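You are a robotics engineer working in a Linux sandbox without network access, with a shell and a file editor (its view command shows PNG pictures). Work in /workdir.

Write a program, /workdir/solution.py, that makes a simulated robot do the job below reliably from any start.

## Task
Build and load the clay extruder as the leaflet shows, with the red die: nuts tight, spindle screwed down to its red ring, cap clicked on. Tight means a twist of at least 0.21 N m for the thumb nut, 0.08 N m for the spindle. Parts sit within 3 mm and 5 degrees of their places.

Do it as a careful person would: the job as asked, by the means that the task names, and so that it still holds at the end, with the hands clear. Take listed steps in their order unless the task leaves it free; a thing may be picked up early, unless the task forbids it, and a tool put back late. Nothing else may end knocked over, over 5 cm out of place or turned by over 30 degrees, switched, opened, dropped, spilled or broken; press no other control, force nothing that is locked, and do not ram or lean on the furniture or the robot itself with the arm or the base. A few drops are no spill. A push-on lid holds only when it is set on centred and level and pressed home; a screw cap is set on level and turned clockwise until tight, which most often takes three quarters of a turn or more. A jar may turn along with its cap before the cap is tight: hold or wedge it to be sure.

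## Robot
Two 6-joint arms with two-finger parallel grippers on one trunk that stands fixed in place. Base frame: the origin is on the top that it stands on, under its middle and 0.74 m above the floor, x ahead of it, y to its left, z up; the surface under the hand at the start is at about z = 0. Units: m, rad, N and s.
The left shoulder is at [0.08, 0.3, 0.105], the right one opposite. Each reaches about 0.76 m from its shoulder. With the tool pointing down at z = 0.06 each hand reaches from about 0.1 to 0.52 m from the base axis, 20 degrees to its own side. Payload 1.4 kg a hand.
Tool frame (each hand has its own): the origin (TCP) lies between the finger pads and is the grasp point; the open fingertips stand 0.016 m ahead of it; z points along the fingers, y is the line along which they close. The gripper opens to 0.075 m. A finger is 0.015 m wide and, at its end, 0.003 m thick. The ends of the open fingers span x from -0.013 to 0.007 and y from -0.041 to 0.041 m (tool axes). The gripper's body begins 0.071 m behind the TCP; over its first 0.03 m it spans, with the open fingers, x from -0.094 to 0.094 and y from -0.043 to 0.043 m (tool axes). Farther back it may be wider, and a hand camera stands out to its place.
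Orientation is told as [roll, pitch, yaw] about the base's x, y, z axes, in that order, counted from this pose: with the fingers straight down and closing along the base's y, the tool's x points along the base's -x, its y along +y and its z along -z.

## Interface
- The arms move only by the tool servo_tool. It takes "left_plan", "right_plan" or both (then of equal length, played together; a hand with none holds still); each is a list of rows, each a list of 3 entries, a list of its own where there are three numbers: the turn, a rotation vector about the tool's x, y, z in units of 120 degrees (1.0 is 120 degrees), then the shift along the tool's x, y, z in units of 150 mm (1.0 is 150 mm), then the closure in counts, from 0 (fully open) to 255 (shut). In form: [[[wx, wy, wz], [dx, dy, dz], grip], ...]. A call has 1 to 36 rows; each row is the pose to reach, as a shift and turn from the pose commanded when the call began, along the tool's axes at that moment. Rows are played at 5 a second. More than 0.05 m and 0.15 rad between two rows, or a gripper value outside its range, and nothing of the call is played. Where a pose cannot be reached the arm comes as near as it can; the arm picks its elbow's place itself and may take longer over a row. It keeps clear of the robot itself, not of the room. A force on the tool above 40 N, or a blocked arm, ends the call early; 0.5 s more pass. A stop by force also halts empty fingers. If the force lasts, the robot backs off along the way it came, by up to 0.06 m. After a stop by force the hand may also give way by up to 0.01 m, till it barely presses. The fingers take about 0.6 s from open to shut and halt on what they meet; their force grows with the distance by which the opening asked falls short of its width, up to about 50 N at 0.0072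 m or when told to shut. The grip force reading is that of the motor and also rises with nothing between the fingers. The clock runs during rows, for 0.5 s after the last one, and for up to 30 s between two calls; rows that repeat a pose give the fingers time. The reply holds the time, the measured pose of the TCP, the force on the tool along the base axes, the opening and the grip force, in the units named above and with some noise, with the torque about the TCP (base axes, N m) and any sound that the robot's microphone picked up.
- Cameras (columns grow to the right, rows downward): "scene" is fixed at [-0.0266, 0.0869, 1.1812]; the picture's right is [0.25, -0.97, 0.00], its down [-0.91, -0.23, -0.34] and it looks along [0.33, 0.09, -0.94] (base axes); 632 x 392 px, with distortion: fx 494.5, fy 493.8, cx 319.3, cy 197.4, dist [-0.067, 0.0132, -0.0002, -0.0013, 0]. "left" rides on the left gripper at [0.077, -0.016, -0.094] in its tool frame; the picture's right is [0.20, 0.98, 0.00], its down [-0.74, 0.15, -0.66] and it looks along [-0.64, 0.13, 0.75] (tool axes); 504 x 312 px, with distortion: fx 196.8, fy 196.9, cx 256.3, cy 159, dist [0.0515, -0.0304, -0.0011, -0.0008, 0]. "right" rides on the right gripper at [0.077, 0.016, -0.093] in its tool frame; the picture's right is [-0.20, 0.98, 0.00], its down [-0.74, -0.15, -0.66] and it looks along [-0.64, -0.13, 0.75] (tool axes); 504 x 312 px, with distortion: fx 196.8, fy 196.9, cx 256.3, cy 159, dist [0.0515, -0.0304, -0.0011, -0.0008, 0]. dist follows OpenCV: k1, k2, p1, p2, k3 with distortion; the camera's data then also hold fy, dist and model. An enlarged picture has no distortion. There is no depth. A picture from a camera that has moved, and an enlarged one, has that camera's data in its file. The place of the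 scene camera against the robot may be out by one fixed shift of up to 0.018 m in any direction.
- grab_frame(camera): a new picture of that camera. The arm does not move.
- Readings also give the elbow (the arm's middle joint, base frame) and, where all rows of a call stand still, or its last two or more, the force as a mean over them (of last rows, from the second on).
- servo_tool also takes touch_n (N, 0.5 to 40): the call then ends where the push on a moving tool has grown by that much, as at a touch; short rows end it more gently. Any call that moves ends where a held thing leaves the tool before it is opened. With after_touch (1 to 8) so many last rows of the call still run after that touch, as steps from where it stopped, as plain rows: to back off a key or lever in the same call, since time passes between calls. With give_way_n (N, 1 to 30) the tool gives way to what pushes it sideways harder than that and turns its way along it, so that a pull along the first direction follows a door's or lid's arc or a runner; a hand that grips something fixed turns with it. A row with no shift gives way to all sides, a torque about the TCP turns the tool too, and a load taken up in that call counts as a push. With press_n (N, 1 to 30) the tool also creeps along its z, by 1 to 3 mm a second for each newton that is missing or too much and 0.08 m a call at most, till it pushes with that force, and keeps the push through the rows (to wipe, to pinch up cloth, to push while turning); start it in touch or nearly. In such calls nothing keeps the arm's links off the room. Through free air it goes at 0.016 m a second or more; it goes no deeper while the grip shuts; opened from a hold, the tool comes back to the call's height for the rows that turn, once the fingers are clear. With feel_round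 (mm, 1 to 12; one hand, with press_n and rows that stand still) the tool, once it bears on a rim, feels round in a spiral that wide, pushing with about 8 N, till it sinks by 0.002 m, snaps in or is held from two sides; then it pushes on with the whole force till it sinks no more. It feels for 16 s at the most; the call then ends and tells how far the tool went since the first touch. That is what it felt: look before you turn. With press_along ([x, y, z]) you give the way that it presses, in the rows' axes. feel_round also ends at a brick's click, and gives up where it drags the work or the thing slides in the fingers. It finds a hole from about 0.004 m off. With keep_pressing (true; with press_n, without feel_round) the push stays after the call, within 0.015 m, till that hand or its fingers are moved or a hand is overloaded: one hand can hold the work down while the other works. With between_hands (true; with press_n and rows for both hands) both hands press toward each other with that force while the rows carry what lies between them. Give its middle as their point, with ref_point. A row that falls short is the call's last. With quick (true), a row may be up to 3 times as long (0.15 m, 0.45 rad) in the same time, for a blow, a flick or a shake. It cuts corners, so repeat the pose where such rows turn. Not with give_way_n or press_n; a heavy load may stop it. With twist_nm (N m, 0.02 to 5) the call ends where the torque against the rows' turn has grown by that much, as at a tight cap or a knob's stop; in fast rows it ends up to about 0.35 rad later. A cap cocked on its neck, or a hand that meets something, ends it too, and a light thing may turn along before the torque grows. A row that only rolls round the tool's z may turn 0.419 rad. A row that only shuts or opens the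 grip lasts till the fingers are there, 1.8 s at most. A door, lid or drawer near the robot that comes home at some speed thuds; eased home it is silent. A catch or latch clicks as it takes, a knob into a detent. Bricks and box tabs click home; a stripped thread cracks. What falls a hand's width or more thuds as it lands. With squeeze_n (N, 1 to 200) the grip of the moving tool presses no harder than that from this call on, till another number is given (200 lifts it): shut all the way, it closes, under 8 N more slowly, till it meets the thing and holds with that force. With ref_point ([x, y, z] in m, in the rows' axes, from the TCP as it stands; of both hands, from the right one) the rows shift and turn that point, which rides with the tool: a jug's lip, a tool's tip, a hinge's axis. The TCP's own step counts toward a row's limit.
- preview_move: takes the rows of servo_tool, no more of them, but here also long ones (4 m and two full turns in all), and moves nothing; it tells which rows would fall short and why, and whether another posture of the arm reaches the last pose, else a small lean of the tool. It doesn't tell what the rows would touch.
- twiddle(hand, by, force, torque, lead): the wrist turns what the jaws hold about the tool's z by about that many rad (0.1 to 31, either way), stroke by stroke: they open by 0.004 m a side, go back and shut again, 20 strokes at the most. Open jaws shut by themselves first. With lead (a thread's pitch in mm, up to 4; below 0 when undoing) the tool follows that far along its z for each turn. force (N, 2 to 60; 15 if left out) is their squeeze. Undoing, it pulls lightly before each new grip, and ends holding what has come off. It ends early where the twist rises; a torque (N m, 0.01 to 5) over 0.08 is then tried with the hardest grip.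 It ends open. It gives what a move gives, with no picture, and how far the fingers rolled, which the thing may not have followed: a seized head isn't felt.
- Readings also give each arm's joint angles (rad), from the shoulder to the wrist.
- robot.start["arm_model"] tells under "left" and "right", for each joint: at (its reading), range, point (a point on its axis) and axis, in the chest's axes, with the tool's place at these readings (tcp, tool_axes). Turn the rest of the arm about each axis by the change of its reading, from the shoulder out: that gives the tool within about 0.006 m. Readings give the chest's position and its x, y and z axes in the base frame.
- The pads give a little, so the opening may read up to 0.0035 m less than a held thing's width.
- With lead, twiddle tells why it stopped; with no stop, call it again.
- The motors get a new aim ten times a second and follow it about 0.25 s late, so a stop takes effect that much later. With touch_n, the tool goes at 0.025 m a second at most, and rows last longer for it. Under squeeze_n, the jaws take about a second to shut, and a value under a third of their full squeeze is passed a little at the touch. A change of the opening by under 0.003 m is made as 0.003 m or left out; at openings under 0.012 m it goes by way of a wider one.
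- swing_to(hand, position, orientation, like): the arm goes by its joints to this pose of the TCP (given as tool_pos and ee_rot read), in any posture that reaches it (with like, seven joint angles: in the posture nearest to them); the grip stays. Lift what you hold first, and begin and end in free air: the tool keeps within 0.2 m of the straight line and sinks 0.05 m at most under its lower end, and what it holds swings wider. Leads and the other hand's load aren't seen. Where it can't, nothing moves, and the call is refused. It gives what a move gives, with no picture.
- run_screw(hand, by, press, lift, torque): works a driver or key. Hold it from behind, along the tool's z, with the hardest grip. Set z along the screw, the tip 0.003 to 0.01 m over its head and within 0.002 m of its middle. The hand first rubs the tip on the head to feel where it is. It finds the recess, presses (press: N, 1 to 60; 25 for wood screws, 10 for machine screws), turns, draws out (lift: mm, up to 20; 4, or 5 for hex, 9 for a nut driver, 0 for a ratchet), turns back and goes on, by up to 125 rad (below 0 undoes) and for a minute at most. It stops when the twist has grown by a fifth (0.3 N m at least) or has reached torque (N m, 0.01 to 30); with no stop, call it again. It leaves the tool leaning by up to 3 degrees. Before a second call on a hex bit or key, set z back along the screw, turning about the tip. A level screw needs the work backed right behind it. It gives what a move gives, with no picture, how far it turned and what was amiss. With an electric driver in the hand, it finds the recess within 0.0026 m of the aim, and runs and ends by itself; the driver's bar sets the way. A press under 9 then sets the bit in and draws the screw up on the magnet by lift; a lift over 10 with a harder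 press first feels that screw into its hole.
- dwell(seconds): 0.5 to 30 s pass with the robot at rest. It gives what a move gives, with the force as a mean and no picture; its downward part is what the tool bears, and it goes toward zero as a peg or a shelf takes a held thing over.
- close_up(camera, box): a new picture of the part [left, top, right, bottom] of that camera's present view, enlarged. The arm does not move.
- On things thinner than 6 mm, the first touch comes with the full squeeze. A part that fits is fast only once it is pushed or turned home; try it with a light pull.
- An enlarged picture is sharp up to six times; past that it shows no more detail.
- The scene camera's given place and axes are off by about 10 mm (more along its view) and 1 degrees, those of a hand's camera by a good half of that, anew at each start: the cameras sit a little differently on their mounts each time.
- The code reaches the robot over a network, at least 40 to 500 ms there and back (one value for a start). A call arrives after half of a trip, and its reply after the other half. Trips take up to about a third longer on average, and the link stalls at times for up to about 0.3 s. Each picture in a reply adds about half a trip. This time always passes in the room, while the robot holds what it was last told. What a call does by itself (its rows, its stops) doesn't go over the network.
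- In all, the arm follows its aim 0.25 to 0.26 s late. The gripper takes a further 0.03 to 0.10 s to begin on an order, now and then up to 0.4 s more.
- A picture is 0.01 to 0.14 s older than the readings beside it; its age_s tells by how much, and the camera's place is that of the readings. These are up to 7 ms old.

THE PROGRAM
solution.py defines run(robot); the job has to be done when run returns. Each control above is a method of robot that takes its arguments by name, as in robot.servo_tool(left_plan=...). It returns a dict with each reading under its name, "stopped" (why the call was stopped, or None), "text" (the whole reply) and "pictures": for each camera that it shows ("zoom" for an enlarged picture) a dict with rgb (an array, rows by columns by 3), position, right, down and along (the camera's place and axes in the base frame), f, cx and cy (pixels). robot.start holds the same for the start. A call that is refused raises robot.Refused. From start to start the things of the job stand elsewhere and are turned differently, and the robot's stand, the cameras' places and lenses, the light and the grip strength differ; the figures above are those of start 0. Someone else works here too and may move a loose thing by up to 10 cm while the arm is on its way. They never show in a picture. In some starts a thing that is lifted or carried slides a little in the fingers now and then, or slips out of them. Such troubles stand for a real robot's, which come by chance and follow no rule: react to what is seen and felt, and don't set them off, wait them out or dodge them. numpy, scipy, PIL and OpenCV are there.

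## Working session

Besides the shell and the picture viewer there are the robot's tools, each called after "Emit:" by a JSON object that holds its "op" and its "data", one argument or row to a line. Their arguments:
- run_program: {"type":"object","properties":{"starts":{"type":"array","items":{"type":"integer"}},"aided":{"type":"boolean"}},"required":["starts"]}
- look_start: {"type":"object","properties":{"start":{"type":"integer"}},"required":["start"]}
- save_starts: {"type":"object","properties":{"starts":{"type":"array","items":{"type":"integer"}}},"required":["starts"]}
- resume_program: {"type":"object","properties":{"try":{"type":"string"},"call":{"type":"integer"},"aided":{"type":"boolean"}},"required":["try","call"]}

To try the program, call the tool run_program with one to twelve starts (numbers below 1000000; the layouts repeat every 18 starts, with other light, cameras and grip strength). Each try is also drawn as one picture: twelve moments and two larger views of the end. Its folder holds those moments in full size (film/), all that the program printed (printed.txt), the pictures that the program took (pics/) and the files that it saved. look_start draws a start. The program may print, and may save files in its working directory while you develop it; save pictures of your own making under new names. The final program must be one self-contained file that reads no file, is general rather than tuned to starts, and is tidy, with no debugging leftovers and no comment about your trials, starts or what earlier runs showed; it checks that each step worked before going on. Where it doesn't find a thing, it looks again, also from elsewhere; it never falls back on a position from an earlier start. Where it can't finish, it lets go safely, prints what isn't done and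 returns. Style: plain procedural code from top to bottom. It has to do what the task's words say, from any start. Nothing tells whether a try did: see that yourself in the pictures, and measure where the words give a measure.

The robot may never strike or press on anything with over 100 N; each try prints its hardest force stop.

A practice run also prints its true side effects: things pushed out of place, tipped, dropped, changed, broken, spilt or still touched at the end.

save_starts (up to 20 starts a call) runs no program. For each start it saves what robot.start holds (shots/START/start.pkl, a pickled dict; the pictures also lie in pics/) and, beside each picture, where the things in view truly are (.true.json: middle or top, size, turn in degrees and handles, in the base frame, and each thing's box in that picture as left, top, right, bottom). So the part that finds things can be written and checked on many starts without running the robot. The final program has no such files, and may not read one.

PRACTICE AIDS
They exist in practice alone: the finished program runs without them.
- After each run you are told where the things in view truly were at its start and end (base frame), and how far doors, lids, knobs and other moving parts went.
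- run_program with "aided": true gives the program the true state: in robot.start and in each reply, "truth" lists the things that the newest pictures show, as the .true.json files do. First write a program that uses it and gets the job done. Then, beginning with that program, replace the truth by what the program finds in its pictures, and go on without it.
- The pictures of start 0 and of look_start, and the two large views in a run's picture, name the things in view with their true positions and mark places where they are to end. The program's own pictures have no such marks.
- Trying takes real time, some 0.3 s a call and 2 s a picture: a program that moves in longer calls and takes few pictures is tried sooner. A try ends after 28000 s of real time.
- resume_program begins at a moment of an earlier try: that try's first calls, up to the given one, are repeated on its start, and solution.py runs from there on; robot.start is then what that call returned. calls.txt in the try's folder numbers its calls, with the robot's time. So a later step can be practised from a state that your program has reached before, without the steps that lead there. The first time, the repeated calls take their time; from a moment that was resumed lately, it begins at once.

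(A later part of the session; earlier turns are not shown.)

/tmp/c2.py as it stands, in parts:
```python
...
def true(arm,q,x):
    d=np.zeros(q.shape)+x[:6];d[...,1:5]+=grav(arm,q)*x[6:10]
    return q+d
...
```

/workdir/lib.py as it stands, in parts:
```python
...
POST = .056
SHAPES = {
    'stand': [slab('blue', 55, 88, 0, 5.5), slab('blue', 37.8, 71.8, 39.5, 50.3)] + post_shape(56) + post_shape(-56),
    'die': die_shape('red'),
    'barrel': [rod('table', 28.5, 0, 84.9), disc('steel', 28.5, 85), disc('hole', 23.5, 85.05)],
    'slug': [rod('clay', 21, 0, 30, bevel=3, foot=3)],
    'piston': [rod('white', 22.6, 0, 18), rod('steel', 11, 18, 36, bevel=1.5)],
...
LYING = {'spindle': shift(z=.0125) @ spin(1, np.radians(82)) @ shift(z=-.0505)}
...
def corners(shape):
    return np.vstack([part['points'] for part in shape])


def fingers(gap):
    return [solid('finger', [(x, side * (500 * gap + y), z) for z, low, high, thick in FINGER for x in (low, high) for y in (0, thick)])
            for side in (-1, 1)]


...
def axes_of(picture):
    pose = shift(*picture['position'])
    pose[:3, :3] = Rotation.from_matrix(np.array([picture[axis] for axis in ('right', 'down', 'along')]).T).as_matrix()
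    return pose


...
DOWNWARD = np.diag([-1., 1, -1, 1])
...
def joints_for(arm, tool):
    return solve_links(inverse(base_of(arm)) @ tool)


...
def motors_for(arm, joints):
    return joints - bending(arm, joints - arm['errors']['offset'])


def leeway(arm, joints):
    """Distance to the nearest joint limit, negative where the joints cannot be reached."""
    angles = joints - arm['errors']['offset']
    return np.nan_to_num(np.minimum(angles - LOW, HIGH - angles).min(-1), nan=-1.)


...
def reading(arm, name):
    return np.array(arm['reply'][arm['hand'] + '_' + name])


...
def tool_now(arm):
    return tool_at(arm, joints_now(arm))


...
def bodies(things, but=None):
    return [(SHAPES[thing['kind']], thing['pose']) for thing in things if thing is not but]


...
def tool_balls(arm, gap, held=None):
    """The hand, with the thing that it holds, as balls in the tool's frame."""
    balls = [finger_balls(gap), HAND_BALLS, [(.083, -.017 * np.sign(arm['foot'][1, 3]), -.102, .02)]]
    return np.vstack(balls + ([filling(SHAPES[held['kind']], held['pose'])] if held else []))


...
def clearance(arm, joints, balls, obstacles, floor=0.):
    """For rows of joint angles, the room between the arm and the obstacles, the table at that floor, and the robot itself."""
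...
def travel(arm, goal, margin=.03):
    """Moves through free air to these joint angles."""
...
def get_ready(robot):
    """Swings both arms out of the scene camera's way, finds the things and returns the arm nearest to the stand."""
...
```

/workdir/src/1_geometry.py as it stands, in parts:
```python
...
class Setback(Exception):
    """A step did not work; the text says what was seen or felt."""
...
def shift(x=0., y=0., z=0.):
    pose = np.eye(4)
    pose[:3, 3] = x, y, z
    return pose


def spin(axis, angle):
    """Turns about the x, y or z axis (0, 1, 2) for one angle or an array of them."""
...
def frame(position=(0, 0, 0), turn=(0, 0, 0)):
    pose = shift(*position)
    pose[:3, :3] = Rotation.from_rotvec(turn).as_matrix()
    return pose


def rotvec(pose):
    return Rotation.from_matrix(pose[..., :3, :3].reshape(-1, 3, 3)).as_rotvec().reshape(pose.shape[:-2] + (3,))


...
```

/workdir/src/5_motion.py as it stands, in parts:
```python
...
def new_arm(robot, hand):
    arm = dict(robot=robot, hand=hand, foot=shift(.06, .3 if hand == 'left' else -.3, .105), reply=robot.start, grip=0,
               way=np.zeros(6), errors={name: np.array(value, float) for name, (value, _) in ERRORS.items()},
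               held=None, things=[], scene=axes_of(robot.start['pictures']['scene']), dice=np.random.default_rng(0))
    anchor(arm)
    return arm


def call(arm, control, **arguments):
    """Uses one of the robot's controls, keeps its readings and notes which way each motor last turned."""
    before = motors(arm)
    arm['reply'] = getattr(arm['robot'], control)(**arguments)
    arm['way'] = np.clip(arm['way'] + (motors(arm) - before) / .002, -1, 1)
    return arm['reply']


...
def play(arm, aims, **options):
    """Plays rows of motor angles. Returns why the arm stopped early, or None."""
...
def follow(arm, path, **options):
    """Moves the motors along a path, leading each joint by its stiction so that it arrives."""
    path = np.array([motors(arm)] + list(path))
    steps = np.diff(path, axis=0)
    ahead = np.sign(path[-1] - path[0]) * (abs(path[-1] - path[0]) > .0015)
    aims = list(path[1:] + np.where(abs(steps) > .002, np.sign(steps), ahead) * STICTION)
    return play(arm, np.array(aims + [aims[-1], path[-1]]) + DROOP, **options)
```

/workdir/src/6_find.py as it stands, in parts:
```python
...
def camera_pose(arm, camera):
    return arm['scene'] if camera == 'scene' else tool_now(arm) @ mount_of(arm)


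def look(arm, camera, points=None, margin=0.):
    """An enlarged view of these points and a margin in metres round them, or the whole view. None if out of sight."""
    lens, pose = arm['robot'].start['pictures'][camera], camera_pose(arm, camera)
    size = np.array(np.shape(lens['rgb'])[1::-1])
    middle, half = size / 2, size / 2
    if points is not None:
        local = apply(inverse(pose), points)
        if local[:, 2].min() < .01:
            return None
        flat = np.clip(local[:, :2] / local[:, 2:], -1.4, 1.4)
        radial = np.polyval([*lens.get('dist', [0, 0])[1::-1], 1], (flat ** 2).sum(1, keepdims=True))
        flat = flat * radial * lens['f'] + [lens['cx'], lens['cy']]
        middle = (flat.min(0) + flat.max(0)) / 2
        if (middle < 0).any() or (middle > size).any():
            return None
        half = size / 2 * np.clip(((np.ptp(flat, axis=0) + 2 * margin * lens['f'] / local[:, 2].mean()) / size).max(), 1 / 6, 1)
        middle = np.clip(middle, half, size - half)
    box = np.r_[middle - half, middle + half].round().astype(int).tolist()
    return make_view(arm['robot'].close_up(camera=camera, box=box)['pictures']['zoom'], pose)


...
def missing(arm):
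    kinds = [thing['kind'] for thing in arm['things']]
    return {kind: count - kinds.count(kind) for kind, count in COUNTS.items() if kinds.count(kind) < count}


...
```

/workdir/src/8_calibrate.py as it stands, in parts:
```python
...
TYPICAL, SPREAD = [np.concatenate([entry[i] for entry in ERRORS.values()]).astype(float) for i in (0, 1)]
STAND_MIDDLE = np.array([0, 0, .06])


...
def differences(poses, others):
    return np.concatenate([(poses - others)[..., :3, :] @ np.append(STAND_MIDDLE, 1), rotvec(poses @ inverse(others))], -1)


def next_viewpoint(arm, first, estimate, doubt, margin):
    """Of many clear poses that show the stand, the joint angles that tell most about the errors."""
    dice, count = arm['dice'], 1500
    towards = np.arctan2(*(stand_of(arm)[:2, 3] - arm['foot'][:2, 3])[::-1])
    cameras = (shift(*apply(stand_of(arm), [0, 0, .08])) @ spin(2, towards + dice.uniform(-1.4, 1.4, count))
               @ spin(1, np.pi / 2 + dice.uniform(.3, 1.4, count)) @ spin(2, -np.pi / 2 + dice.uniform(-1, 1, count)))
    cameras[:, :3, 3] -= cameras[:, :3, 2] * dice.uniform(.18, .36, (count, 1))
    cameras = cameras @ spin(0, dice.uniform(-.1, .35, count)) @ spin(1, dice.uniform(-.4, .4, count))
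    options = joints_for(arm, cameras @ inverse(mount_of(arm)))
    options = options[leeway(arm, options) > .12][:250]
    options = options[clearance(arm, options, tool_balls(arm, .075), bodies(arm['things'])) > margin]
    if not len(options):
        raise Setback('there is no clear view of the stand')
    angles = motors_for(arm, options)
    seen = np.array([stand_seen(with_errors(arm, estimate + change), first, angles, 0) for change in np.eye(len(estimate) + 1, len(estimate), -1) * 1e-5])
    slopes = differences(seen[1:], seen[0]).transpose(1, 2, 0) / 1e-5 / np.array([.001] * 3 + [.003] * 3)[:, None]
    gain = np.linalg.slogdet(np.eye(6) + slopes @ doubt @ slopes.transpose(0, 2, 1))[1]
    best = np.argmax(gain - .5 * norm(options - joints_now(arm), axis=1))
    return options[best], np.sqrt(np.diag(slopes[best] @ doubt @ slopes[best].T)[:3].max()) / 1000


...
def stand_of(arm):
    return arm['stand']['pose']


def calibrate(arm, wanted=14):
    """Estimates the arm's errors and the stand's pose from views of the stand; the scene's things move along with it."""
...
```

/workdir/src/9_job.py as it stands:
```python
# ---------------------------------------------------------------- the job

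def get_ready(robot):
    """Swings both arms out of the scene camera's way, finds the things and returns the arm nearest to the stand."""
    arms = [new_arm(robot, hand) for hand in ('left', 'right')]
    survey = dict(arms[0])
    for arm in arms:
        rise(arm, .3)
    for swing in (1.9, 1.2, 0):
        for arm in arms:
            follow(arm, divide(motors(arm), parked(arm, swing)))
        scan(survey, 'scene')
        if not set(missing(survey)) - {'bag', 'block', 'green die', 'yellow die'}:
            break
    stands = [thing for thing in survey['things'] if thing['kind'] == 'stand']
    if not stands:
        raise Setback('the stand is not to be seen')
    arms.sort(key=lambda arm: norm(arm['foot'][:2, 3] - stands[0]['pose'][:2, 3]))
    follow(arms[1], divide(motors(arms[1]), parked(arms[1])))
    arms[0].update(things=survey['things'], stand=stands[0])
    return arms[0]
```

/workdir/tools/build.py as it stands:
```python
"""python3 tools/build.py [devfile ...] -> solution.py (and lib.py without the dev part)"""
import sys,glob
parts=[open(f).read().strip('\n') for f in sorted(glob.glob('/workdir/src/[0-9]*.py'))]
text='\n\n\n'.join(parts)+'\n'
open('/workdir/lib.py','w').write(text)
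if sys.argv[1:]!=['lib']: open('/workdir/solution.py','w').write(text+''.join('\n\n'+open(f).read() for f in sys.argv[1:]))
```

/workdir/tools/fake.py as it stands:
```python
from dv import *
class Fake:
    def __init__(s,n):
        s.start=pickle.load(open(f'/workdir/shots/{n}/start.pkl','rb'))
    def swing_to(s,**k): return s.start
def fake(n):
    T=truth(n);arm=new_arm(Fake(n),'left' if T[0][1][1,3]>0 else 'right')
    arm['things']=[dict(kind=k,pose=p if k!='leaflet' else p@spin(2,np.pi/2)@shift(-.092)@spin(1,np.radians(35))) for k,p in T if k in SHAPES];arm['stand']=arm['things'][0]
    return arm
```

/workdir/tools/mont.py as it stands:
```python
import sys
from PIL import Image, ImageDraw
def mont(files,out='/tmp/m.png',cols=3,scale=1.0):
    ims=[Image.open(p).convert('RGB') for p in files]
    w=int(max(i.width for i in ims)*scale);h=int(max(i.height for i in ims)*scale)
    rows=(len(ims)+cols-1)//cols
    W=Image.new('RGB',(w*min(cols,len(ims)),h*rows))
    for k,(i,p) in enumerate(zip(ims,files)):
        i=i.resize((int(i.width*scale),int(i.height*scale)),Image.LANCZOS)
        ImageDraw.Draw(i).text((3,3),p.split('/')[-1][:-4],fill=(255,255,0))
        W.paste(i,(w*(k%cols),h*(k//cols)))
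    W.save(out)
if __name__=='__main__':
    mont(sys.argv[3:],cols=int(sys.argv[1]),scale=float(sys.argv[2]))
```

Emit:
{"op": "run_program", "data": {
  "starts": [7]
}}

```text
start 7: the program ran to its end; ended at 209 s after 118 calls; force stops 0; side effects: none; picture: runs/019_start7/film.png
truly, at the start (base frame, m): strap die middle [0.232, 0.298, 0.008], turned -24.0 degrees; extruder barrel middle [0.149, 0.429, 0.043], turned 46.0 degrees; clay slug middle [0.473, 0.282, 0.015], turned -59.0 degrees; clay slug middle [0.362, 0.603, 0.015], turned -4.0 degrees; piston middle [0.463, 0.561, 0.018], turned 74.0 degrees; crosshead middle [0.158, 0.078, 0.007], turned -6.0 degrees; wing handle middle [0.207, 0.179, 0.009], turned -36.0 degrees; thumb nut middle [0.464, 0.361, 0.008], turned 102.0 degrees; thumb nut middle [0.311, 0.169, 0.008], turned 78.0 degrees; spindle middle [0.524, 0.174, 0.013], turned 5.0 degrees; lock cap middle [0.274, 0.073, 0.009], turned 115.0 degrees; long ware board middle [0.48, -0.2, 0.006], turned -88.0 degrees; star die middle [0.255, 0.43, 0.008], turned -70.0 degrees; spindle block middle [0.425, 0.1, 0.017], turned -90.0 degrees; leaflet middle [0.636, 0.525, 0.133], turned -89.0 degrees; coil die middle [0.265, 0.61, 0.008], turned -70.0 degrees
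truly, at the end (base frame, m): strap die middle [0.232, 0.298, 0.008], turned -24.0 degrees; extruder barrel middle [0.149, 0.429, 0.043], turned 46.0 degrees; clay slug middle [0.473, 0.282, 0.015], turned -59.0 degrees; clay slug middle [0.362, 0.603, 0.015], turned -4.0 degrees; piston middle [0.463, 0.561, 0.018], turned 74.0 degrees; crosshead middle [0.158, 0.078, 0.007], turned -6.0 degrees; wing handle middle [0.207, 0.179, 0.009], turned -36.0 degrees; thumb nut middle [0.464, 0.361, 0.008], turned 102.0 degrees; thumb nut middle [0.311, 0.169, 0.008], turned 78.0 degrees; spindle middle [0.524, 0.174, 0.013], turned 5.0 degrees; lock cap middle [0.274, 0.073, 0.009], turned 115.0 degrees; star die middle [0.255, 0.43, 0.008], turned -70.0 degrees; coil die middle [0.265, 0.61, 0.008], turned -70.0 degrees
ow die', [278.0, 407.0]), ('cap', [300.0, 43.0]), ('nut', [489.0, 341.0]), ('nut', [337.0, 143.0]), ('crosshead', [200.0, 44.0]), ('handle', [231.0, 151.0]), ('barrel', [172.0, 406.0]), ('piston', [486.0, 543.0]), ('slug', [384.0, 585.0]), ('slug', [499.0, 260.0]), ('spindle', [598.0, 156.0])]
sight 70 [ 0.7 -0.1  1.8  1.2 -1.1  1.4] None
sight 70 [ 0.7  0.1  1.6  1.4 -1.1  1.4] None
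sight 70 [ 0.6 -0.1  1.6  1.2 -1.   1.2] None
sight 70 [ 0.7 -0.1  1.8  1.3 -1.   1.1] None
sight 70 [ 0.7 -0.1  1.7  1.3 -1.   1. ] None
sight 70 [ 0.6 -0.1  1.7  1.1 -1.1  1.3] None
sight 70 [ 0.6  0.   1.5  1.3 -0.9  1.3] None
sight 70 [ 0.6 -0.1  1.8  0.9 -1.2  1.8] None
sight 70 [ 0.6 -0.2  1.9  1.  -1.1  1.9] [-18.4  36.4  -6.9  34.2  35.5   1.2]
sight 34 [-0.7 -0.7  2.6  1.1  1.1 -1.8] [-18.3 -19.8 -20.7 -56.8  43.4   2.2]
sight 15 [-1.   0.1  2.2  1.4  1.3 -0.4] [ -8.    5.   -1.2 -27.7  -8.6  17.9]
sight 11 [ 1.  -0.6  2.2  1.1 -1.2  0.9] [ -3.7  14.8  -3.4  58.2 -65.9 -10.8]
sight 8 [ 1.1  0.1  2.2  1.  -1.2  1.4] [-2.2 -3.5 -0.5  0.5 -2.   2.1]
sight 8 [ 0.8 -1.1  2.7  0.6 -1.4  1.6] None
sight 7 [ 0.9 -1.1  2.5  1.  -1.   1.6] [-0.9  2.6 -1.8 11.7  0.   3.1]
sight 7 [ 1.5 -0.7  2.6  1.2 -1.3  1.7] [ 0.7 -2.  -1.9 -2.5  7.8 -5.8]
sight 7 [ 1.2 -0.8  2.6  1.3 -1.4  1.7] [ 2.5 -4.8 -3.3 -4.3 12.8 -5.7]
sight 7 [ 0.5 -0.6  2.   1.1 -0.6  1.9] [ 1.2 -1.4  1.  -0.9 -6.4 -4.8]
sight 7 [ 1.1 -0.7  2.8 -0.1 -1.3  1.8] [-0.8  1.3  2.8  6.8 -7.6 -2.2]
sight 6 [ 0.7 -1.1  2.7  0.4 -1.1  1.9] [-0.1 -0.1  1.5 -2.3 -2.3  5.3]
sight 6 [ 0.7 -0.8  2.7  0.8 -1.2  1.4] [-1.3 -1.4  2.7  8.8 -9.9 -2.5]
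sight 6 [ 0.6 -0.4  2.3  1.3 -1.2  1.3] None
sight 6 [ 0.8 -0.1  2.1  1.4 -1.4  0.6] [ 0.4 -0.7 -0.  -5.4 -4.6 -1.5]
sight 6 [ 0.8  0.   2.   1.4 -1.3  0.5] [ 0.7  0.6 -0.2 -2.  -5.   6.2]
cal 199.9 25.192478063 {'offset': [-0.0, 15.3, -23.1, 61.6, 9.2, 32.0], 'mount': [-3.9, -1.9, -8.6, 13.5, 6.2, 4.4], 'base': [0.0, -0.0, -3.7, 3.5, -18.2, -0.0], 'sag': [1.3, 2.6, 11.3, 13.9], 'slack': [3.7, 2.9, 2.5, 2.7], 'play': [-2.1, 0.0, -0.0, 0.0, -0.6, -1.0], 'stand': [-36.9, 23.9, 3.2]}
[('leaflet', [527.0, 528.0]), ('stand', [349.0, 299.0]), ('die', [219.0, 296.0]), ('green die', [249.0, 614.0]), ('yellow die', [241.0, 431.0]), ('cap', [264.0, 67.0]), ('nut', [451.0, 365.0]), ('nut', [301.0, 167.0]), ('crosshead', [163.0, 67.0]), ('handle', [195.0, 174.0]), ('barrel', [135.0, 429.0]), ('piston', [449.0, 567.0]), ('slug', [346.0, 609.0]), ('slug', [462.0, 284.0]), ('spindle', [561.0, 181.0])]
```

```bash
cd /workdir && cat $(ls -d runs/*/ | tail -1)printed.txt
```

```text
ready 12.5 9.026862076 missing {'block': 1, 'bag': 1}
[('leaflet', [565.0, 504.0]), ('stand', [386.0, 276.0]), ('die', [256.0, 273.0]), ('green die', [287.0, 591.0]), ('yellow die', [278.0, 407.0]), ('cap', [300.0, 43.0]), ('nut', [489.0, 341.0]), ('nut', [337.0, 143.0]), ('crosshead', [200.0, 44.0]), ('handle', [231.0, 151.0]), ('barrel', [172.0, 406.0]), ('piston', [486.0, 543.0]), ('slug', [384.0, 585.0]), ('slug', [499.0, 260.0]), ('spindle', [598.0, 156.0])]
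sight 70 [ 0.7 -0.1  1.8  1.2 -1.1  1.4] None
sight 70 [ 0.7  0.1  1.6  1.4 -1.1  1.4] None
sight 70 [ 0.6 -0.1  1.6  1.2 -1.   1.2] None
sight 70 [ 0.7 -0.1  1.8  1.3 -1.   1.1] None
sight 70 [ 0.7 -0.1  1.7  1.3 -1.   1. ] None
sight 70 [ 0.6 -0.1  1.7  1.1 -1.1  1.3] None
sight 70 [ 0.6  0.   1.5  1.3 -0.9  1.3] None
sight 70 [ 0.6 -0.1  1.8  0.9 -1.2  1.8] None
sight 70 [ 0.6 -0.2  1.9  1.  -1.1  1.9] [-18.4  36.4  -6.9  34.2  35.5   1.2]
sight 34 [-0.7 -0.7  2.6  1.1  1.1 -1.8] [-18.3 -19.8 -20.7 -56.8  43.4   2.2]
sight 15 [-1.   0.1  2.2  1.4  1.3 -0.4] [ -8.    5.   -1.2 -27.7  -8.6  17.9]
sight 11 [ 1.  -0.6  2.2  1.1 -1.2  0.9] [ -3.7  14.8  -3.4  58.2 -65.9 -10.8]
sight 8 [ 1.1  0.1  2.2  1.  -1.2  1.4] [-2.2 -3.5 -0.5  0.5 -2.   2.1]
sight 8 [ 0.8 -1.1  2.7  0.6 -1.4  1.6] None
sight 7 [ 0.9 -1.1  2.5  1.  -1.   1.6] [-0.9  2.6 -1.8 11.7  0.   3.1]
sight 7 [ 1.5 -0.7  2.6  1.2 -1.3  1.7] [ 0.7 -2.  -1.9 -2.5  7.8 -5.8]
sight 7 [ 1.2 -0.8  2.6  1.3 -1.4  1.7] [ 2.5 -4.8 -3.3 -4.3 12.8 -5.7]
sight 7 [ 0.5 -0.6  2.   1.1 -0.6  1.9] [ 1.2 -1.4  1.  -0.9 -6.4 -4.8]
sight 7 [ 1.1 -0.7  2.8 -0.1 -1.3  1.8] [-0.8  1.3  2.8  6.8 -7.6 -2.2]
sight 6 [ 0.7 -1.1  2.7  0.4 -1.1  1.9] [-0.1 -0.1  1.5 -2.3 -2.3  5.3]
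sight 6 [ 0.7 -0.8  2.7  0.8 -1.2  1.4] [-1.3 -1.4  2.7  8.8 -9.9 -2.5]
sight 6 [ 0.6 -0.4  2.3  1.3 -1.2  1.3] None
sight 6 [ 0.8 -0.1  2.1  1.4 -1.4  0.6] [ 0.4 -0.7 -0.  -5.4 -4.6 -1.5]
sight 6 [ 0.8  0.   2.   1.4 -1.3  0.5] [ 0.7  0.6 -0.2 -2.  -5.   6.2]
cal 199.9 25.192478063 {'offset': [-0.0, 15.3, -23.1, 61.6, 9.2, 32.0], 'mount': [-3.9, -1.9, -8.6, 13.5, 6.2, 4.4], 'base': [0.0, -0.0, -3.7, 3.5, -18.2, -0.0], 'sag': [1.3, 2.6, 11.3, 13.9], 'slack': [3.7, 2.9, 2.5, 2.7], 'play': [-2.1, 0.0, -0.0, 0.0, -0.6, -1.0], 'stand': [-36.9, 23.9, 3.2]}
[('leaflet', [527.0, 528.0]), ('stand', [349.0, 299.0]), ('die', [219.0, 296.0]), ('green die', [249.0, 614.0]), ('yellow die', [241.0, 431.0]), ('cap', [264.0, 67.0]), ('nut', [451.0, 365.0]), ('nut', [301.0, 167.0]), ('crosshead', [163.0, 67.0]), ('handle', [195.0, 174.0]), ('barrel', [135.0, 429.0]), ('piston', [449.0, 567.0]), ('slug', [346.0, 609.0]), ('slug', [462.0, 284.0]), ('spindle', [561.0, 181.0])]
```

```bash
cd /workdir && ls runs/019_start7/pics | grep png | tr '\n' ' '; grep close_up runs/019_start7/calls.txt | grep left | head -3; F=$(ls runs/019_start7/pics/*zoom.png | tail -24 | sed -n '1p;2p;4p;8p;9p;10p;14p;16p;22p'); python3 tools/mont.py 3 1 $F
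```

```text
000_left.png 000_right.png 000_scene.png 009_zoom.png 010_zoom.png 011_zoom.png 012_zoom.png 013_zoom.png 014_zoom.png 016_zoom.png 017_zoom.png 018_zoom.png 019_zoom.png 020_zoom.png 021_zoom.png 023_zoom.png 024_zoom.png 025_zoom.png 026_zoom.png 027_zoom.png 029_zoom.png 030_zoom.png 031_zoom.png 032_zoom.png 033_zoom.png 034_zoom.png 036_zoom.png 037_zoom.png 038_zoom.png 039_zoom.png 040_zoom.png 041_zoom.png 043_zoom.png 044_zoom.png 045_zoom.png 046_zoom.png 047_zoom.png 048_zoom.png 054_zoom.png 058_zoom.png 062_zoom.png 065_zoom.png 069_zoom.png 073_zoom.png 077_zoom.png 081_zoom.png 085_zoom.png 090_zoom.png 094_zoom.png 100_zoom.png 104_zoom.png 108_zoom.png 111_zoom.png 115_zoom.png 118_zoom.png 122_zoom.png 125_zoom.png 129_zoom.png 132_zoom.png 136_zoom.png 139_zoom.png 143_zoom.png 
```

View /tmp/m.png

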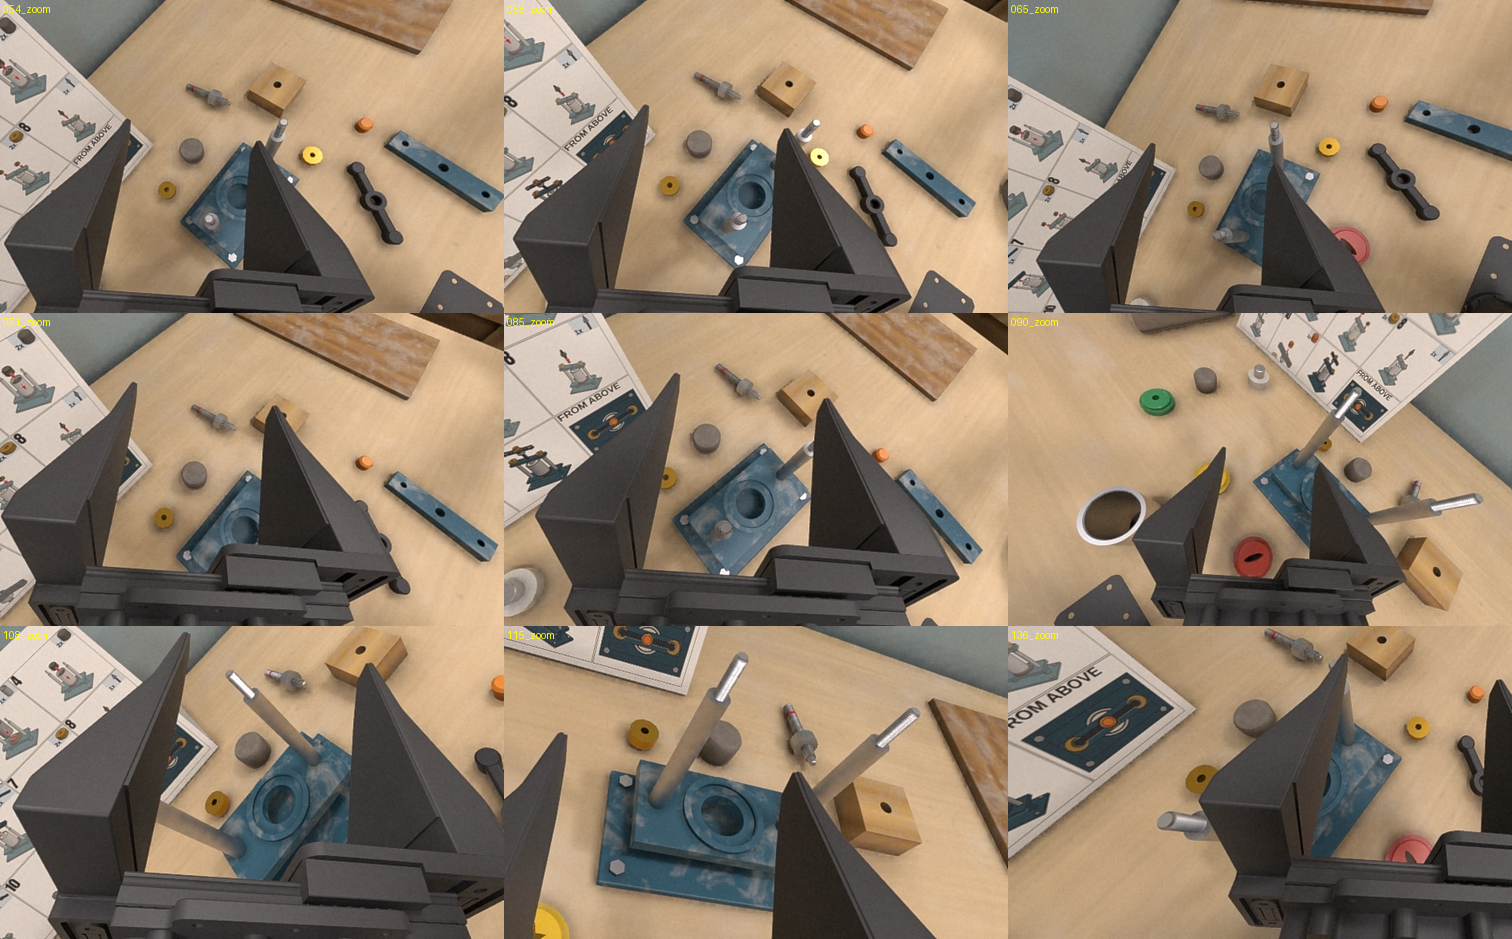

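```bash
cd /workdir && python3 - <<'E'
s=open('src/8_calibrate.py').read()
s=s.replace("dice.uniform(.3, 1.4, count)","dice.uniform(.2, 1.2, count)").replace("dice, count = arm['dice'], 1500","dice, count = arm['dice'], 4000")
s=s.replace("""spin(0, dice.uniform(-.1, .35, count)) @ spin(1, dice.uniform(-.4, .4, count))
""","""spin(0, dice.uniform(-.5, -.2, count)) @ spin(1, dice.uniform(-.4, .4, count))
    marks = inverse(cameras) @ stand_of(arm) @ STAND_MARKS.T
    above_fingers = (abs(marks[:, :2] / marks[:, 2:3] + [[0], [.42]]) < [[1.1], [.33]]).all(1)
    cameras = cameras[above_fingers.mean(1) > .6]
""")
s=s.replace("STAND_MIDDLE = np.array([0, 0, .06])","""STAND_MIDDLE = np.array([0, 0, .06])
STAND_MARKS = np.array([(x, y, z, 1) for y in (-POST, POST) for x, z in ((-.05, 0), (.05, 0), (0, .05), (0, .17))])""")
s=s.replace("dice.uniform(.18, .36, (count, 1))","dice.uniform(.2, .38, (count, 1))")
open('src/8_calibrate.py','w').write(s)
s=open('src/6_find.py').read()
s=s.replace("lens, pose = arm['robot'].start['pictures'][camera], camera_pose(arm, camera)","lens, pose = arm['lenses'][camera], camera_pose(arm, camera)")
open('src/6_find.py','w').write(s)
s=open('src/5_motion.py').read()
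s=s.replace("""held=None, things=[], scene=axes_of(robot.start['pictures']['scene']), dice=np.random.default_rng(0))""","""lenses=robot.start['pictures'], scene=axes_of(robot.start['pictures']['scene']), things=[], held=None,
               dice=np.random.default_rng(0))""")
s+='''

def between(start, goal, step=.01):
    """Tool poses along the straight line from start to goal."""
    turn = rotvec(inverse(start) @ goal)
    count = int(max(norm(goal[:3, 3] - start[:3, 3]) / step, norm(turn) / .1)) + 1
    return np.array([shift(*(goal - start)[:3, 3] * share) @ start @ frame(turn=turn * share) for share in np.linspace(0, 1, count + 1)[1:]])


def aims_for(arm, tools):
    joints = joints_for(arm, np.array(tools))
    if leeway(arm, joints).min() < -.02:
        raise Setback('a pose is out of reach')
    return motors_for(arm, joints)


def glide(arm, goal, step=.01, **options):
    """Moves the tool in a straight line."""
    return follow(arm, aims_for(arm, between(tool_now(arm), goal, step)), **options)


def settle(arm, goal, tolerance=.0007, tries=7):
    """Repeats a move until the fingertips stand at the goal, to twice the tolerance in height."""
    for _ in range(tries):
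        tool = tool_now(arm)
        if norm((tool - goal)[:3] @ [0, 0, .016, 1] * [1, 1, .5]) < tolerance and norm(rotvec(inverse(goal) @ tool)) < .012:
            break
        follow(arm, aims_for(arm, [goal]))


def set_gap(arm, gap, **options):
    """Opens or shuts the fingers. Returns the gap that they reach."""
    arm['grip'] = int(np.clip(round(255 * (1 - gap / .075)), 0, 255))
    play(arm, [arm['aim']] * 3, **options)
    return reading(arm, 'finger_gap')
'''
open('src/5_motion.py','w').write(s)
E
cat > dev/harness.py <<'E'
import pickle,time,os,traceback
np.set_printoptions(precision=1,suppress=True,linewidth=200)
def save(arm,name):
    call(arm,'dwell',seconds=.5)
    pickle.dump({k:v for k,v in arm.items() if k!='robot'},open(f'state_{name}.pkl','wb'));print('== saved',name,'t',arm['reply']['time'])
def load(robot,path):
    arm=pickle.load(open('/workdir/runs/'+path,'rb'));arm.update(robot=robot,reply=robot.start);return arm
def mm(T): return (T[:3,3]*1e3).round(1)
def off(T,G): return np.r_[(T-G)[:3,3]*1e3,np.degrees(rotvec(T@inverse(G)))].round(1)
E
cat > dev/calib.py <<'E'
def run(robot):
    arm=get_ready(robot);print('missing',missing(arm))
    global sight_stand
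    old=sight_stand;n=[]
    def sight_stand(a,d):
        r=old(a,d);n.append(None if r is None else round(float(norm(differences(r['pose'],stand_of(a))[:3])*1e3),1));return r
    calibrate(arm);print(n,'cal',arm['reply']['time'],{k:(v*1e3).round(1).tolist() for k,v in arm['errors'].items()})
    save(arm,'cal')
    S=stand_of(arm)
    at=lambda z,t=0,x=0,y=0:S@shift(x,y,z)@spin(1,-np.radians(t))@DOWNWARD
    set_gap(arm,.02)
    travel(arm,joints_for(arm,at(.23,20)));glide(arm,at(.16));glide(arm,at(.1))
    for z,t,x in((.1,0,0),(.08,0,0),(.08,-7,0),(.08,-14,0),(.08,15,0),(.08,30,0),(.14,0,0),(.15,0,0),(.16,0,0),(.16,15,0)):
        set_gap(arm,.02);glide(arm,at(z,t,x));settle(arm,at(z,t,x))
        e=off(tool_now(arm),at(z,t,x));g=[set_gap(arm,w,squeeze_n=10) for w in(.04,.05,.06,.07)]
        print(z,t,e,np.array(g)*1e3,off(tool_now(arm),at(z,t,x)),reading(arm,'grip_force'))
        robot.grab_frame(camera='left')
    set_gap(arm,.02)
E
python3 tools/build.py dev/harness.py dev/calib.py && python3 - <<'E'
import sys;sys.path.insert(0,'/workdir/tools')
from fake import *
for s in(7,1,8):
  arm=fake(s)
  for m in(.07,.04,.04):
    t=time.time();q,u=next_viewpoint(arm,stand_of(arm),TYPICAL,np.diag(SPREAD**2),m);print(q,u,time.time()-t)
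E
```

```text
[-1.14  0.25  1.94  1.41  1.15 -0.47] 0.05073092861971937 0.0591738224029541
[ 0.87  0.22  1.82  1.32 -0.76  0.9 ] 0.05281494199850884 0.06526374816894531
[ 0.87 -0.03  1.83  1.24 -0.83  0.82] 0.052002345377523344 0.06684303283691406
[-0.74  0.27  1.85  1.33  1.18 -0.22] 0.05076889978346445 0.0639963150024414
[-0.71 -0.14  1.95  1.38  0.86 -0.91] 0.05187418235522645 0.07594680786132812
[-0.72 -0.04  1.87  1.38  0.93 -0.83] 0.05155182681439447 0.07080817222595215
[ 1.09  0.01  2.21  1.41 -1.24 -0.13] 0.05094415274651485 0.0575711727142334
[ 0.84  0.31  1.92  1.38 -1.03  0.09] 0.05100103450607105 0.06525707244873047
[ 0.84 -0.17  1.97  1.4  -0.9   0.66] 0.05200808863283805 0.06736969947814941
```

Emit:
{"op": "run_program", "data": {
  "starts": [7]
}}

```text
start 7: the program ran to its end; ended at 423 s after 185 calls; force stops 0; side effects: none; picture: runs/020_start7/film.png
truly, at the start (base frame, m): strap die middle [0.232, 0.298, 0.008], turned -24.0 degrees; extruder barrel middle [0.149, 0.429, 0.043], turned 46.0 degrees; clay slug middle [0.473, 0.282, 0.015], turned -59.0 degrees; clay slug middle [0.362, 0.603, 0.015], turned -4.0 degrees; piston middle [0.463, 0.561, 0.018], turned 74.0 degrees; crosshead middle [0.158, 0.078, 0.007], turned -6.0 degrees; wing handle middle [0.207, 0.179, 0.009], turned -36.0 degrees; thumb nut middle [0.464, 0.361, 0.008], turned 102.0 degrees; thumb nut middle [0.311, 0.169, 0.008], turned 78.0 degrees; spindle middle [0.524, 0.174, 0.013], turned 5.0 degrees; lock cap middle [0.274, 0.073, 0.009], turned 115.0 degrees; long ware board middle [0.48, -0.2, 0.006], turned -88.0 degrees; star die middle [0.255, 0.43, 0.008], turned -70.0 degrees; spindle block middle [0.425, 0.1, 0.017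], turned -90.0 degrees; leaflet middle [0.636, 0.525, 0.133], turned -89.0 degrees; coil die middle [0.265, 0.61, 0.008], turned -70.0 degrees
truly, at the end (base frame, m): strap die middle [0.232, 0.298, 0.008], turned -24.0 degrees; extruder barrel middle [0.149, 0.429, 0.043], turned 46.0 degrees; clay slug middle [0.473, 0.282, 0.015], turned -59.0 degrees; clay slug middle [0.362, 0.603, 0.015], turned -4.0 degrees; piston middle [0.463, 0.561, 0.018], turned 74.0 degrees; crosshead middle [0.158, 0.078, 0.007], turned -6.0 degrees; wing handle middle [0.207, 0.179, 0.009], turned -36.0 degrees; thumb nut middle [0.464, 0.361, 0.008], turned 102.0 degrees; thumb nut middle [0.311, 0.169, 0.008], turned 78.0 degrees; spindle middle [0.524, 0.174, 0.013], turned 5.0 degrees; lock cap middle [0.274, 0.073, 0.009], turned 115.0 degrees; star die middle [0.255, 0.43, 0.008], turned -70.0 degrees; spindle block middle [0.425, 0.1, 0.017], turned -90.0 degrees; leaflet middle [0.636, 0.525, 0.133], turned -89.0 degrees; coil die middle [0.265, 0.61, 0.008], turned -70.0 degrees
missing {'block': 1, 'bag': 1}
[50.8, 7.2, 1.3, 4.6, 3.2, 1.8, 3.1, 0.8, 1.9, 0.9, 1.8, 1.9, 1.1, 2.0] cal 154.1 {'offset': [-0.0, 8.6, -12.9, 60.6, 10.7, 31.6], 'mount': [-5.2, -2.9, -8.6, 9.4, 9.4, 7.4], 'base': [0.0, -0.0, -3.3, 0.8, -18.1, -0.0], 'sag': [0.8, 1.5, 4.7, 15.6], 'slack': [6.4, 3.0, 3.7, 3.5], 'play': [-1.4, 0.0, 0.0, -0.0, 0.3, 0.3], 'stand': [-38.0, 24.5, 2.5]}
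== saved cal t 156.5
0.1 0 [-0.5  0.2  0.4 -0.1  0.1  0.1] [40. 46. 46. 46.] [-0.7 -0.3  0.3 -0.2  0.1  0.2] 0.0
0.08 0 [-0.5 -0.3  1.1 -0.2 -0.1  0.1] [40. 46. 46. 46.] [-0.5 -0.2  1.1 -0.2 -0.2  0.2] 0.1
0.08 -7 [-0.6  0.1  1.3 -0.1 -0.3  0.1] [40.  47.2 47.2 47.2] [-0.1  0.6  1.7  0.  -0.4 -0.1] 0.1
0.08 -14 [-0.2  0.6  0.4  0.1 -0.2 -0. ] [40.4 50.4 60.4 70.4] [ 4.3  0.2 -0.4 -0.2 -1.4 -0. ] 0.0
0.08 15 [ 0.3  0.3 -0.3 -0.   0.2  0.1] [39.6 46.  46.  46. ] [ 0.3  0.3 -0.3  0.   0.1  0.1] 0.0
0.08 30 [-0.1  0.5  0.7  0.   0.2  0.1] [40. 46. 46. 46.] [-0.1  0.4  0.6  0.   0.   0.1] 0.0
0.14 0 [-0.5 -0.1  0.8  0.  -0.1  0.1] [40.  50.  54.4 54.4] [-0.2 -0.2  1.  -0.1 -0.1 -0. ] 0.0
0.15 0 [ 0.  -0.   0.7  0.  -0.3  0.1] [40.4 50.4 60.4 62.4] [ 0.2 -0.4  0.9 -0.2 -0.3  0. ] 0.0
0.16 0 [-0.2 -0.1  1.  -0.1 -0.2 -0.1] [40. 50. 60. 70.] [ 0.   0.1  1.1  0.  -0.2  0. ] 0.1
0.16 15 [ 0.6 -0.   0.5 -0.  -0.  -0.1] [40. 50. 60. 70.] [ 0.6 -0.   0.5 -0.  -0.  -0. ] 0.1
```

```bash
cd /workdir
git init -q 2>/dev/null; mv src/9_job.py src/B_job.py; sed -i "s#src/\[0-9\]\*.py#src/[0-9A-Z]_*.py#" tools/build.py
cat > src/9_grasp.py <<'E'
# ---------------------------------------------------------------- choosing how to hold a part

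# width between the fingers, height of the contact and of the fingertips (mm); squeeze (N); leans to choose from (degrees)
GRIPS = dict(die=(45, 12.8, 10.4, 40, range(-22, -9, 2)), barrel=(57, 80, 74, 45, range(4, 33, 4)),
             slug=(42, 24, 18, 4, range(0, 37, 4)), piston=(22, 27, 21, 30, range(0, 37, 4)),
             crosshead=(32, 7, 2, 45, [*range(-44, -23, 4), *range(24, 37, 4)]), nut=(30, 10, 3, 40, range(12, 37, 4)),
             spindle=(28, 65, 54, 45, [*range(-64, -43, 4), *range(44, 61, 4)]),
             handle=(28, 9, 2.5, 40, [*range(-48, -27, 4), *range(28, 41, 4)]), cap=(22, 10, 4, 40, [*range(-48, -27, 4), *range(28, 41, 4)]))
ALL_ROUND, BOTH_WAYS = np.radians(np.arange(-180, 180, 15)), np.array([0, np.pi])
# The directions in which the fingers may close on a part, where they are not free.
GRIP_YAWS = dict(die=BOTH_WAYS, crosshead=BOTH_WAYS, handle=BOTH_WAYS, spindle=BOTH_WAYS)
# The directions in which they may close at the stand, and the way in from afar as (ahead, up, lean) from the seat.
SEAT_YAWS = dict(die=[0], barrel=[0], crosshead=[-np.pi / 2, np.pi / 2])
ENTRY = dict(die=[(.04, .1, .25), (.04, .018, 0), (0, .018, 0)], barrel=[(0, .028, 0)], slug=[(0, .035, 0)],
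             piston=[(0, .035, 0)], crosshead=[(0, .04, 0)], nut=[(0, .015, 0)], spindle=[(0, .015, 0)],
             handle=[(0, .04, 0)], cap=[(0, .022, 0)])
ROOM = .012


def grip_pose(kind, yaw, lean):
    """The tool's pose on a part, in the part's frame, for one yaw or an array of them."""
    _, contact, tip = np.array(GRIPS[kind][:3]) / 1000
    ahead = .016 - (contact - tip - .006 * abs(np.sin(lean))) / np.cos(lean)
    return shift(z=contact) @ spin(2, yaw) @ spin(1, -lean) @ DOWNWARD @ shift(z=-ahead)


def open_gap(kind):
    return min(GRIPS[kind][0] / 1000 + .016, .075)


def hover_back(kind):
    """How far back along its axis the tool stands to look at a part before it takes it."""
    return .026 + (corners(SHAPES[kind])[:, 2].max() - GRIPS[kind][2] / 1000 if kind not in LYING else .026)


def ease(arm, paths, gap, obstacles):
    """For paths of tool poses, how much room they leave in the worst place, up to ROOM; joint limits count too."""
    joints = joints_for(arm, paths)
    score = np.minimum(leeway(arm, joints).min(1) * .1 - .003, ROOM)
    reached = score > 0
    if reached.any():
        room = clearance(arm, joints[reached].reshape(-1, 6), tool_balls(arm, gap), obstacles, floor=-.008)
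        score[reached] = np.minimum(score[reached], room.reshape(reached.sum(), -1).min(1))
    return score


def best_pick(arm, kind, pose, lean, obstacles):
    """The easiest yaw at which to take a part at this pose with this lean, and its ease."""
    yaws = GRIP_YAWS.get(kind, ALL_ROUND)
    tools = pose @ grip_pose(kind, yaws, lean)
    paths = np.stack([tools @ shift(z=-hover_back(kind)), tools @ shift(z=-hover_back(kind) / 2), tools, shift(z=.02) @ tools], 1)
    score = ease(arm, paths, open_gap(kind), obstacles) - .001 * abs(np.nan_to_num(joints_for(arm, tools)[:, 4:])).sum(1)
    return score.max(), yaws[score.argmax()]


def entry_path(arm, kind, tool):
    """The tool's poses on the way in, from afar to above the seat."""
    return [shift(*(stand_of(arm)[:3, :3] @ [ahead, 0, up])) @ tool @ spin(1, -lean) for ahead, up, lean in ENTRY[kind]]


def best_seat(arm, kind, seat, lean, obstacles):
    """The easiest yaw at which to bring a part to its seat with this lean, and its ease."""
    yaws = np.array(SEAT_YAWS.get(kind, ALL_ROUND))
    tools = seat @ grip_pose(kind, yaws, lean)
    paths = np.stack(entry_path(arm, kind, tools) + [tools], 1)
    score = ease(arm, paths, GRIPS[kind][0] / 1000 + .005, obstacles) - .002 * abs(np.nan_to_num(joints_for(arm, tools)[:, 4:])).sum(1)
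    return score.max(), yaws[score.argmax()]


def choose_grip(arm, thing, seat):
    """The (ease, lean, yaw on the part, yaw at the seat) that suits both the part's place and its seat best."""
    kind, obstacles, choices = thing['kind'], bodies(arm['things'], thing), []
    for lean in np.radians(GRIPS[kind][4]):
        (taking, yaw), (giving, seat_yaw) = best_pick(arm, kind, thing['pose'], lean, obstacles), best_seat(arm, kind, seat, lean, obstacles)
        choices.append((min(taking, giving) + .2 * max(taking, giving) - .004 * abs(lean) if min(taking, giving) > 0 else -1, lean, yaw, seat_yaw))
    return max(choices)
E
cat > /tmp/g.py <<'E'
import sys;sys.path.insert(0,'/workdir/tools')
from fake import *
SE=[('die',0,.05,.05),('barrel',0,.06,.06),('slug',0,.129,.066),('slug',0,.129,.096),('piston',0,.126,.126),('crosshead',0,.1663,.1663),('nut',-POST,.1963,.1803),('nut',POST,.1963,.1803),('spindle',0,.180,.163),('handle',0,.235,.235),('cap',0,.253,.253)]
for s in range(18):
    arm=fake(s);S=stand_of(arm);out=[];t0=time.time();left=list(arm['things'])
    for k,y,z,zf in SE:
        th=[t for t in left if t['kind']==k]
        if not th: continue
        th=th[0];left=[t for t in left if t is not th]
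        seat=S@shift(0,y,z);e,l,a,b=choose_grip(arm,th,seat)
        out.append('%s %s'%(k[:3],'%2.0f/%3.0f/%4.0f'%(e*1e3,np.degrees(l),np.degrees(b)) if e>0 else '----------'))
        th['pose']=S@shift(0,y,zf)@spin(2,np.pi/2 if k in('crosshead','handle') else 0)
    print('%2d'%s,' '.join(out),'%.1f'%(time.time()-t0))
E
python3 tools/build.py lib; python3 - <<'E'
import json,glob
for s in (7,0,2):
  for f in glob.glob(f'/workdir/shots/{s}/pics/*scene.true.json'):
    for t in json.load(open(f))['things']:
        if t['name'] in('spindle','crosshead','wing handle','strap die','leaflet'): print(s,t)
E
```

```text
7 {'name': 'strap die', 'centre': [0.232, 0.298, 0.008], 'size': [0.056, 0.056, 0.016], 'yaw': -24.0, 'tilt': 0, 'foot_top_z': [0.0, 0.016], 'box': [341, 226, 367, 246]}
7 {'name': 'crosshead', 'centre': [0.158, 0.078, 0.007], 'size': [0.146, 0.032, 0.014], 'yaw': -6.0, 'tilt': 0, 'foot_top_z': [0.0, 0.014], 'box': [375, 170, 402, 188]}
7 {'name': 'wing handle', 'centre': [0.207, 0.179, 0.009], 'size': [0.124, 0.028, 0.018], 'yaw': -36.0, 'tilt': 0, 'foot_top_z': [0.0, 0.018], 'box': [358, 187, 395, 220]}
7 {'name': 'spindle', 'centre': [0.524, 0.174, 0.013], 'size': [0.028, 0.028, 0.101], 'yaw': 5.0, 'tilt': 82, 'foot_top_z': [-0.008, 0.033], 'box': [239, 172, 276, 183]}
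7 {'name': 'leaflet', 'centre': [0.636, 0.525, 0.133], 'size': [0.42, 0.193, 0.265], 'yaw': -89.0, 'tilt': 0, 'foot_top_z': [0.0, 0.265], 'box': [-7, 110, 227, 368]}
0 {'name': 'strap die', 'centre': [0.362, 0.547, 0.008], 'size': [0.056, 0.056, 0.016], 'yaw': 95.0, 'tilt': 0, 'foot_top_z': [0.0, 0.016], 'box': [171, 155, 193, 176]}
0 {'name': 'crosshead', 'centre': [0.289, 0.06, 0.007], 'size': [0.146, 0.032, 0.014], 'yaw': -84.0, 'tilt': 0, 'foot_top_z': [0.0, 0.014], 'box': [331, 230, 394, 253]}
0 {'name': 'wing handle', 'centre': [0.236, 0.282, 0.009], 'size': [0.124, 0.028, 0.018], 'yaw': -150.0, 'tilt': 0, 'foot_top_z': [0.0, 0.018], 'box': [258, 214, 277, 264]}
0 {'name': 'spindle', 'centre': [0.183, 0.103, 0.012], 'size': [0.028, 0.028, 0.101], 'yaw': 115.0, 'tilt': 82, 'foot_top_z': [-0.013, 0.038], 'box': [323, 260, 345, 299]}
0 {'name': 'leaflet', 'centre': [0.639, 0.54, 0.133], 'size': [0.42, 0.193, 0.265], 'yaw': -90.0, 'tilt': 0, 'foot_top_z': [0.0, 0.265], 'box': [125, -7, 305, 114]}
2 {'name': 'strap die', 'centre': [0.124, 0.472, 0.008], 'size': [0.056, 0.056, 0.016], 'yaw': 78.0, 'tilt': 0, 'foot_top_z': [0.0, 0.016], 'box': [278, 241, 296, 260]}
2 {'name': 'crosshead', 'centre': [0.2, 0.082, 0.007], 'size': [0.146, 0.032, 0.014], 'yaw': -30.0, 'tilt': 0, 'foot_top_z': [0.0, 0.014], 'box': [391, 179, 412, 224]}
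2 {'name': 'wing handle', 'centre': [0.195, 0.252, 0.009], 'size': [0.124, 0.028, 0.018], 'yaw': 11.0, 'tilt': 0, 'foot_top_z': [0.0, 0.018], 'box': [340, 196, 361, 232]}
2 {'name': 'spindle', 'centre': [0.47, 0.032, 0.013], 'size': [0.028, 0.028, 0.101], 'yaw': 49.0, 'tilt': 82, 'foot_top_z': [-0.008, 0.033], 'box': [381, 115, 409, 129]}
```

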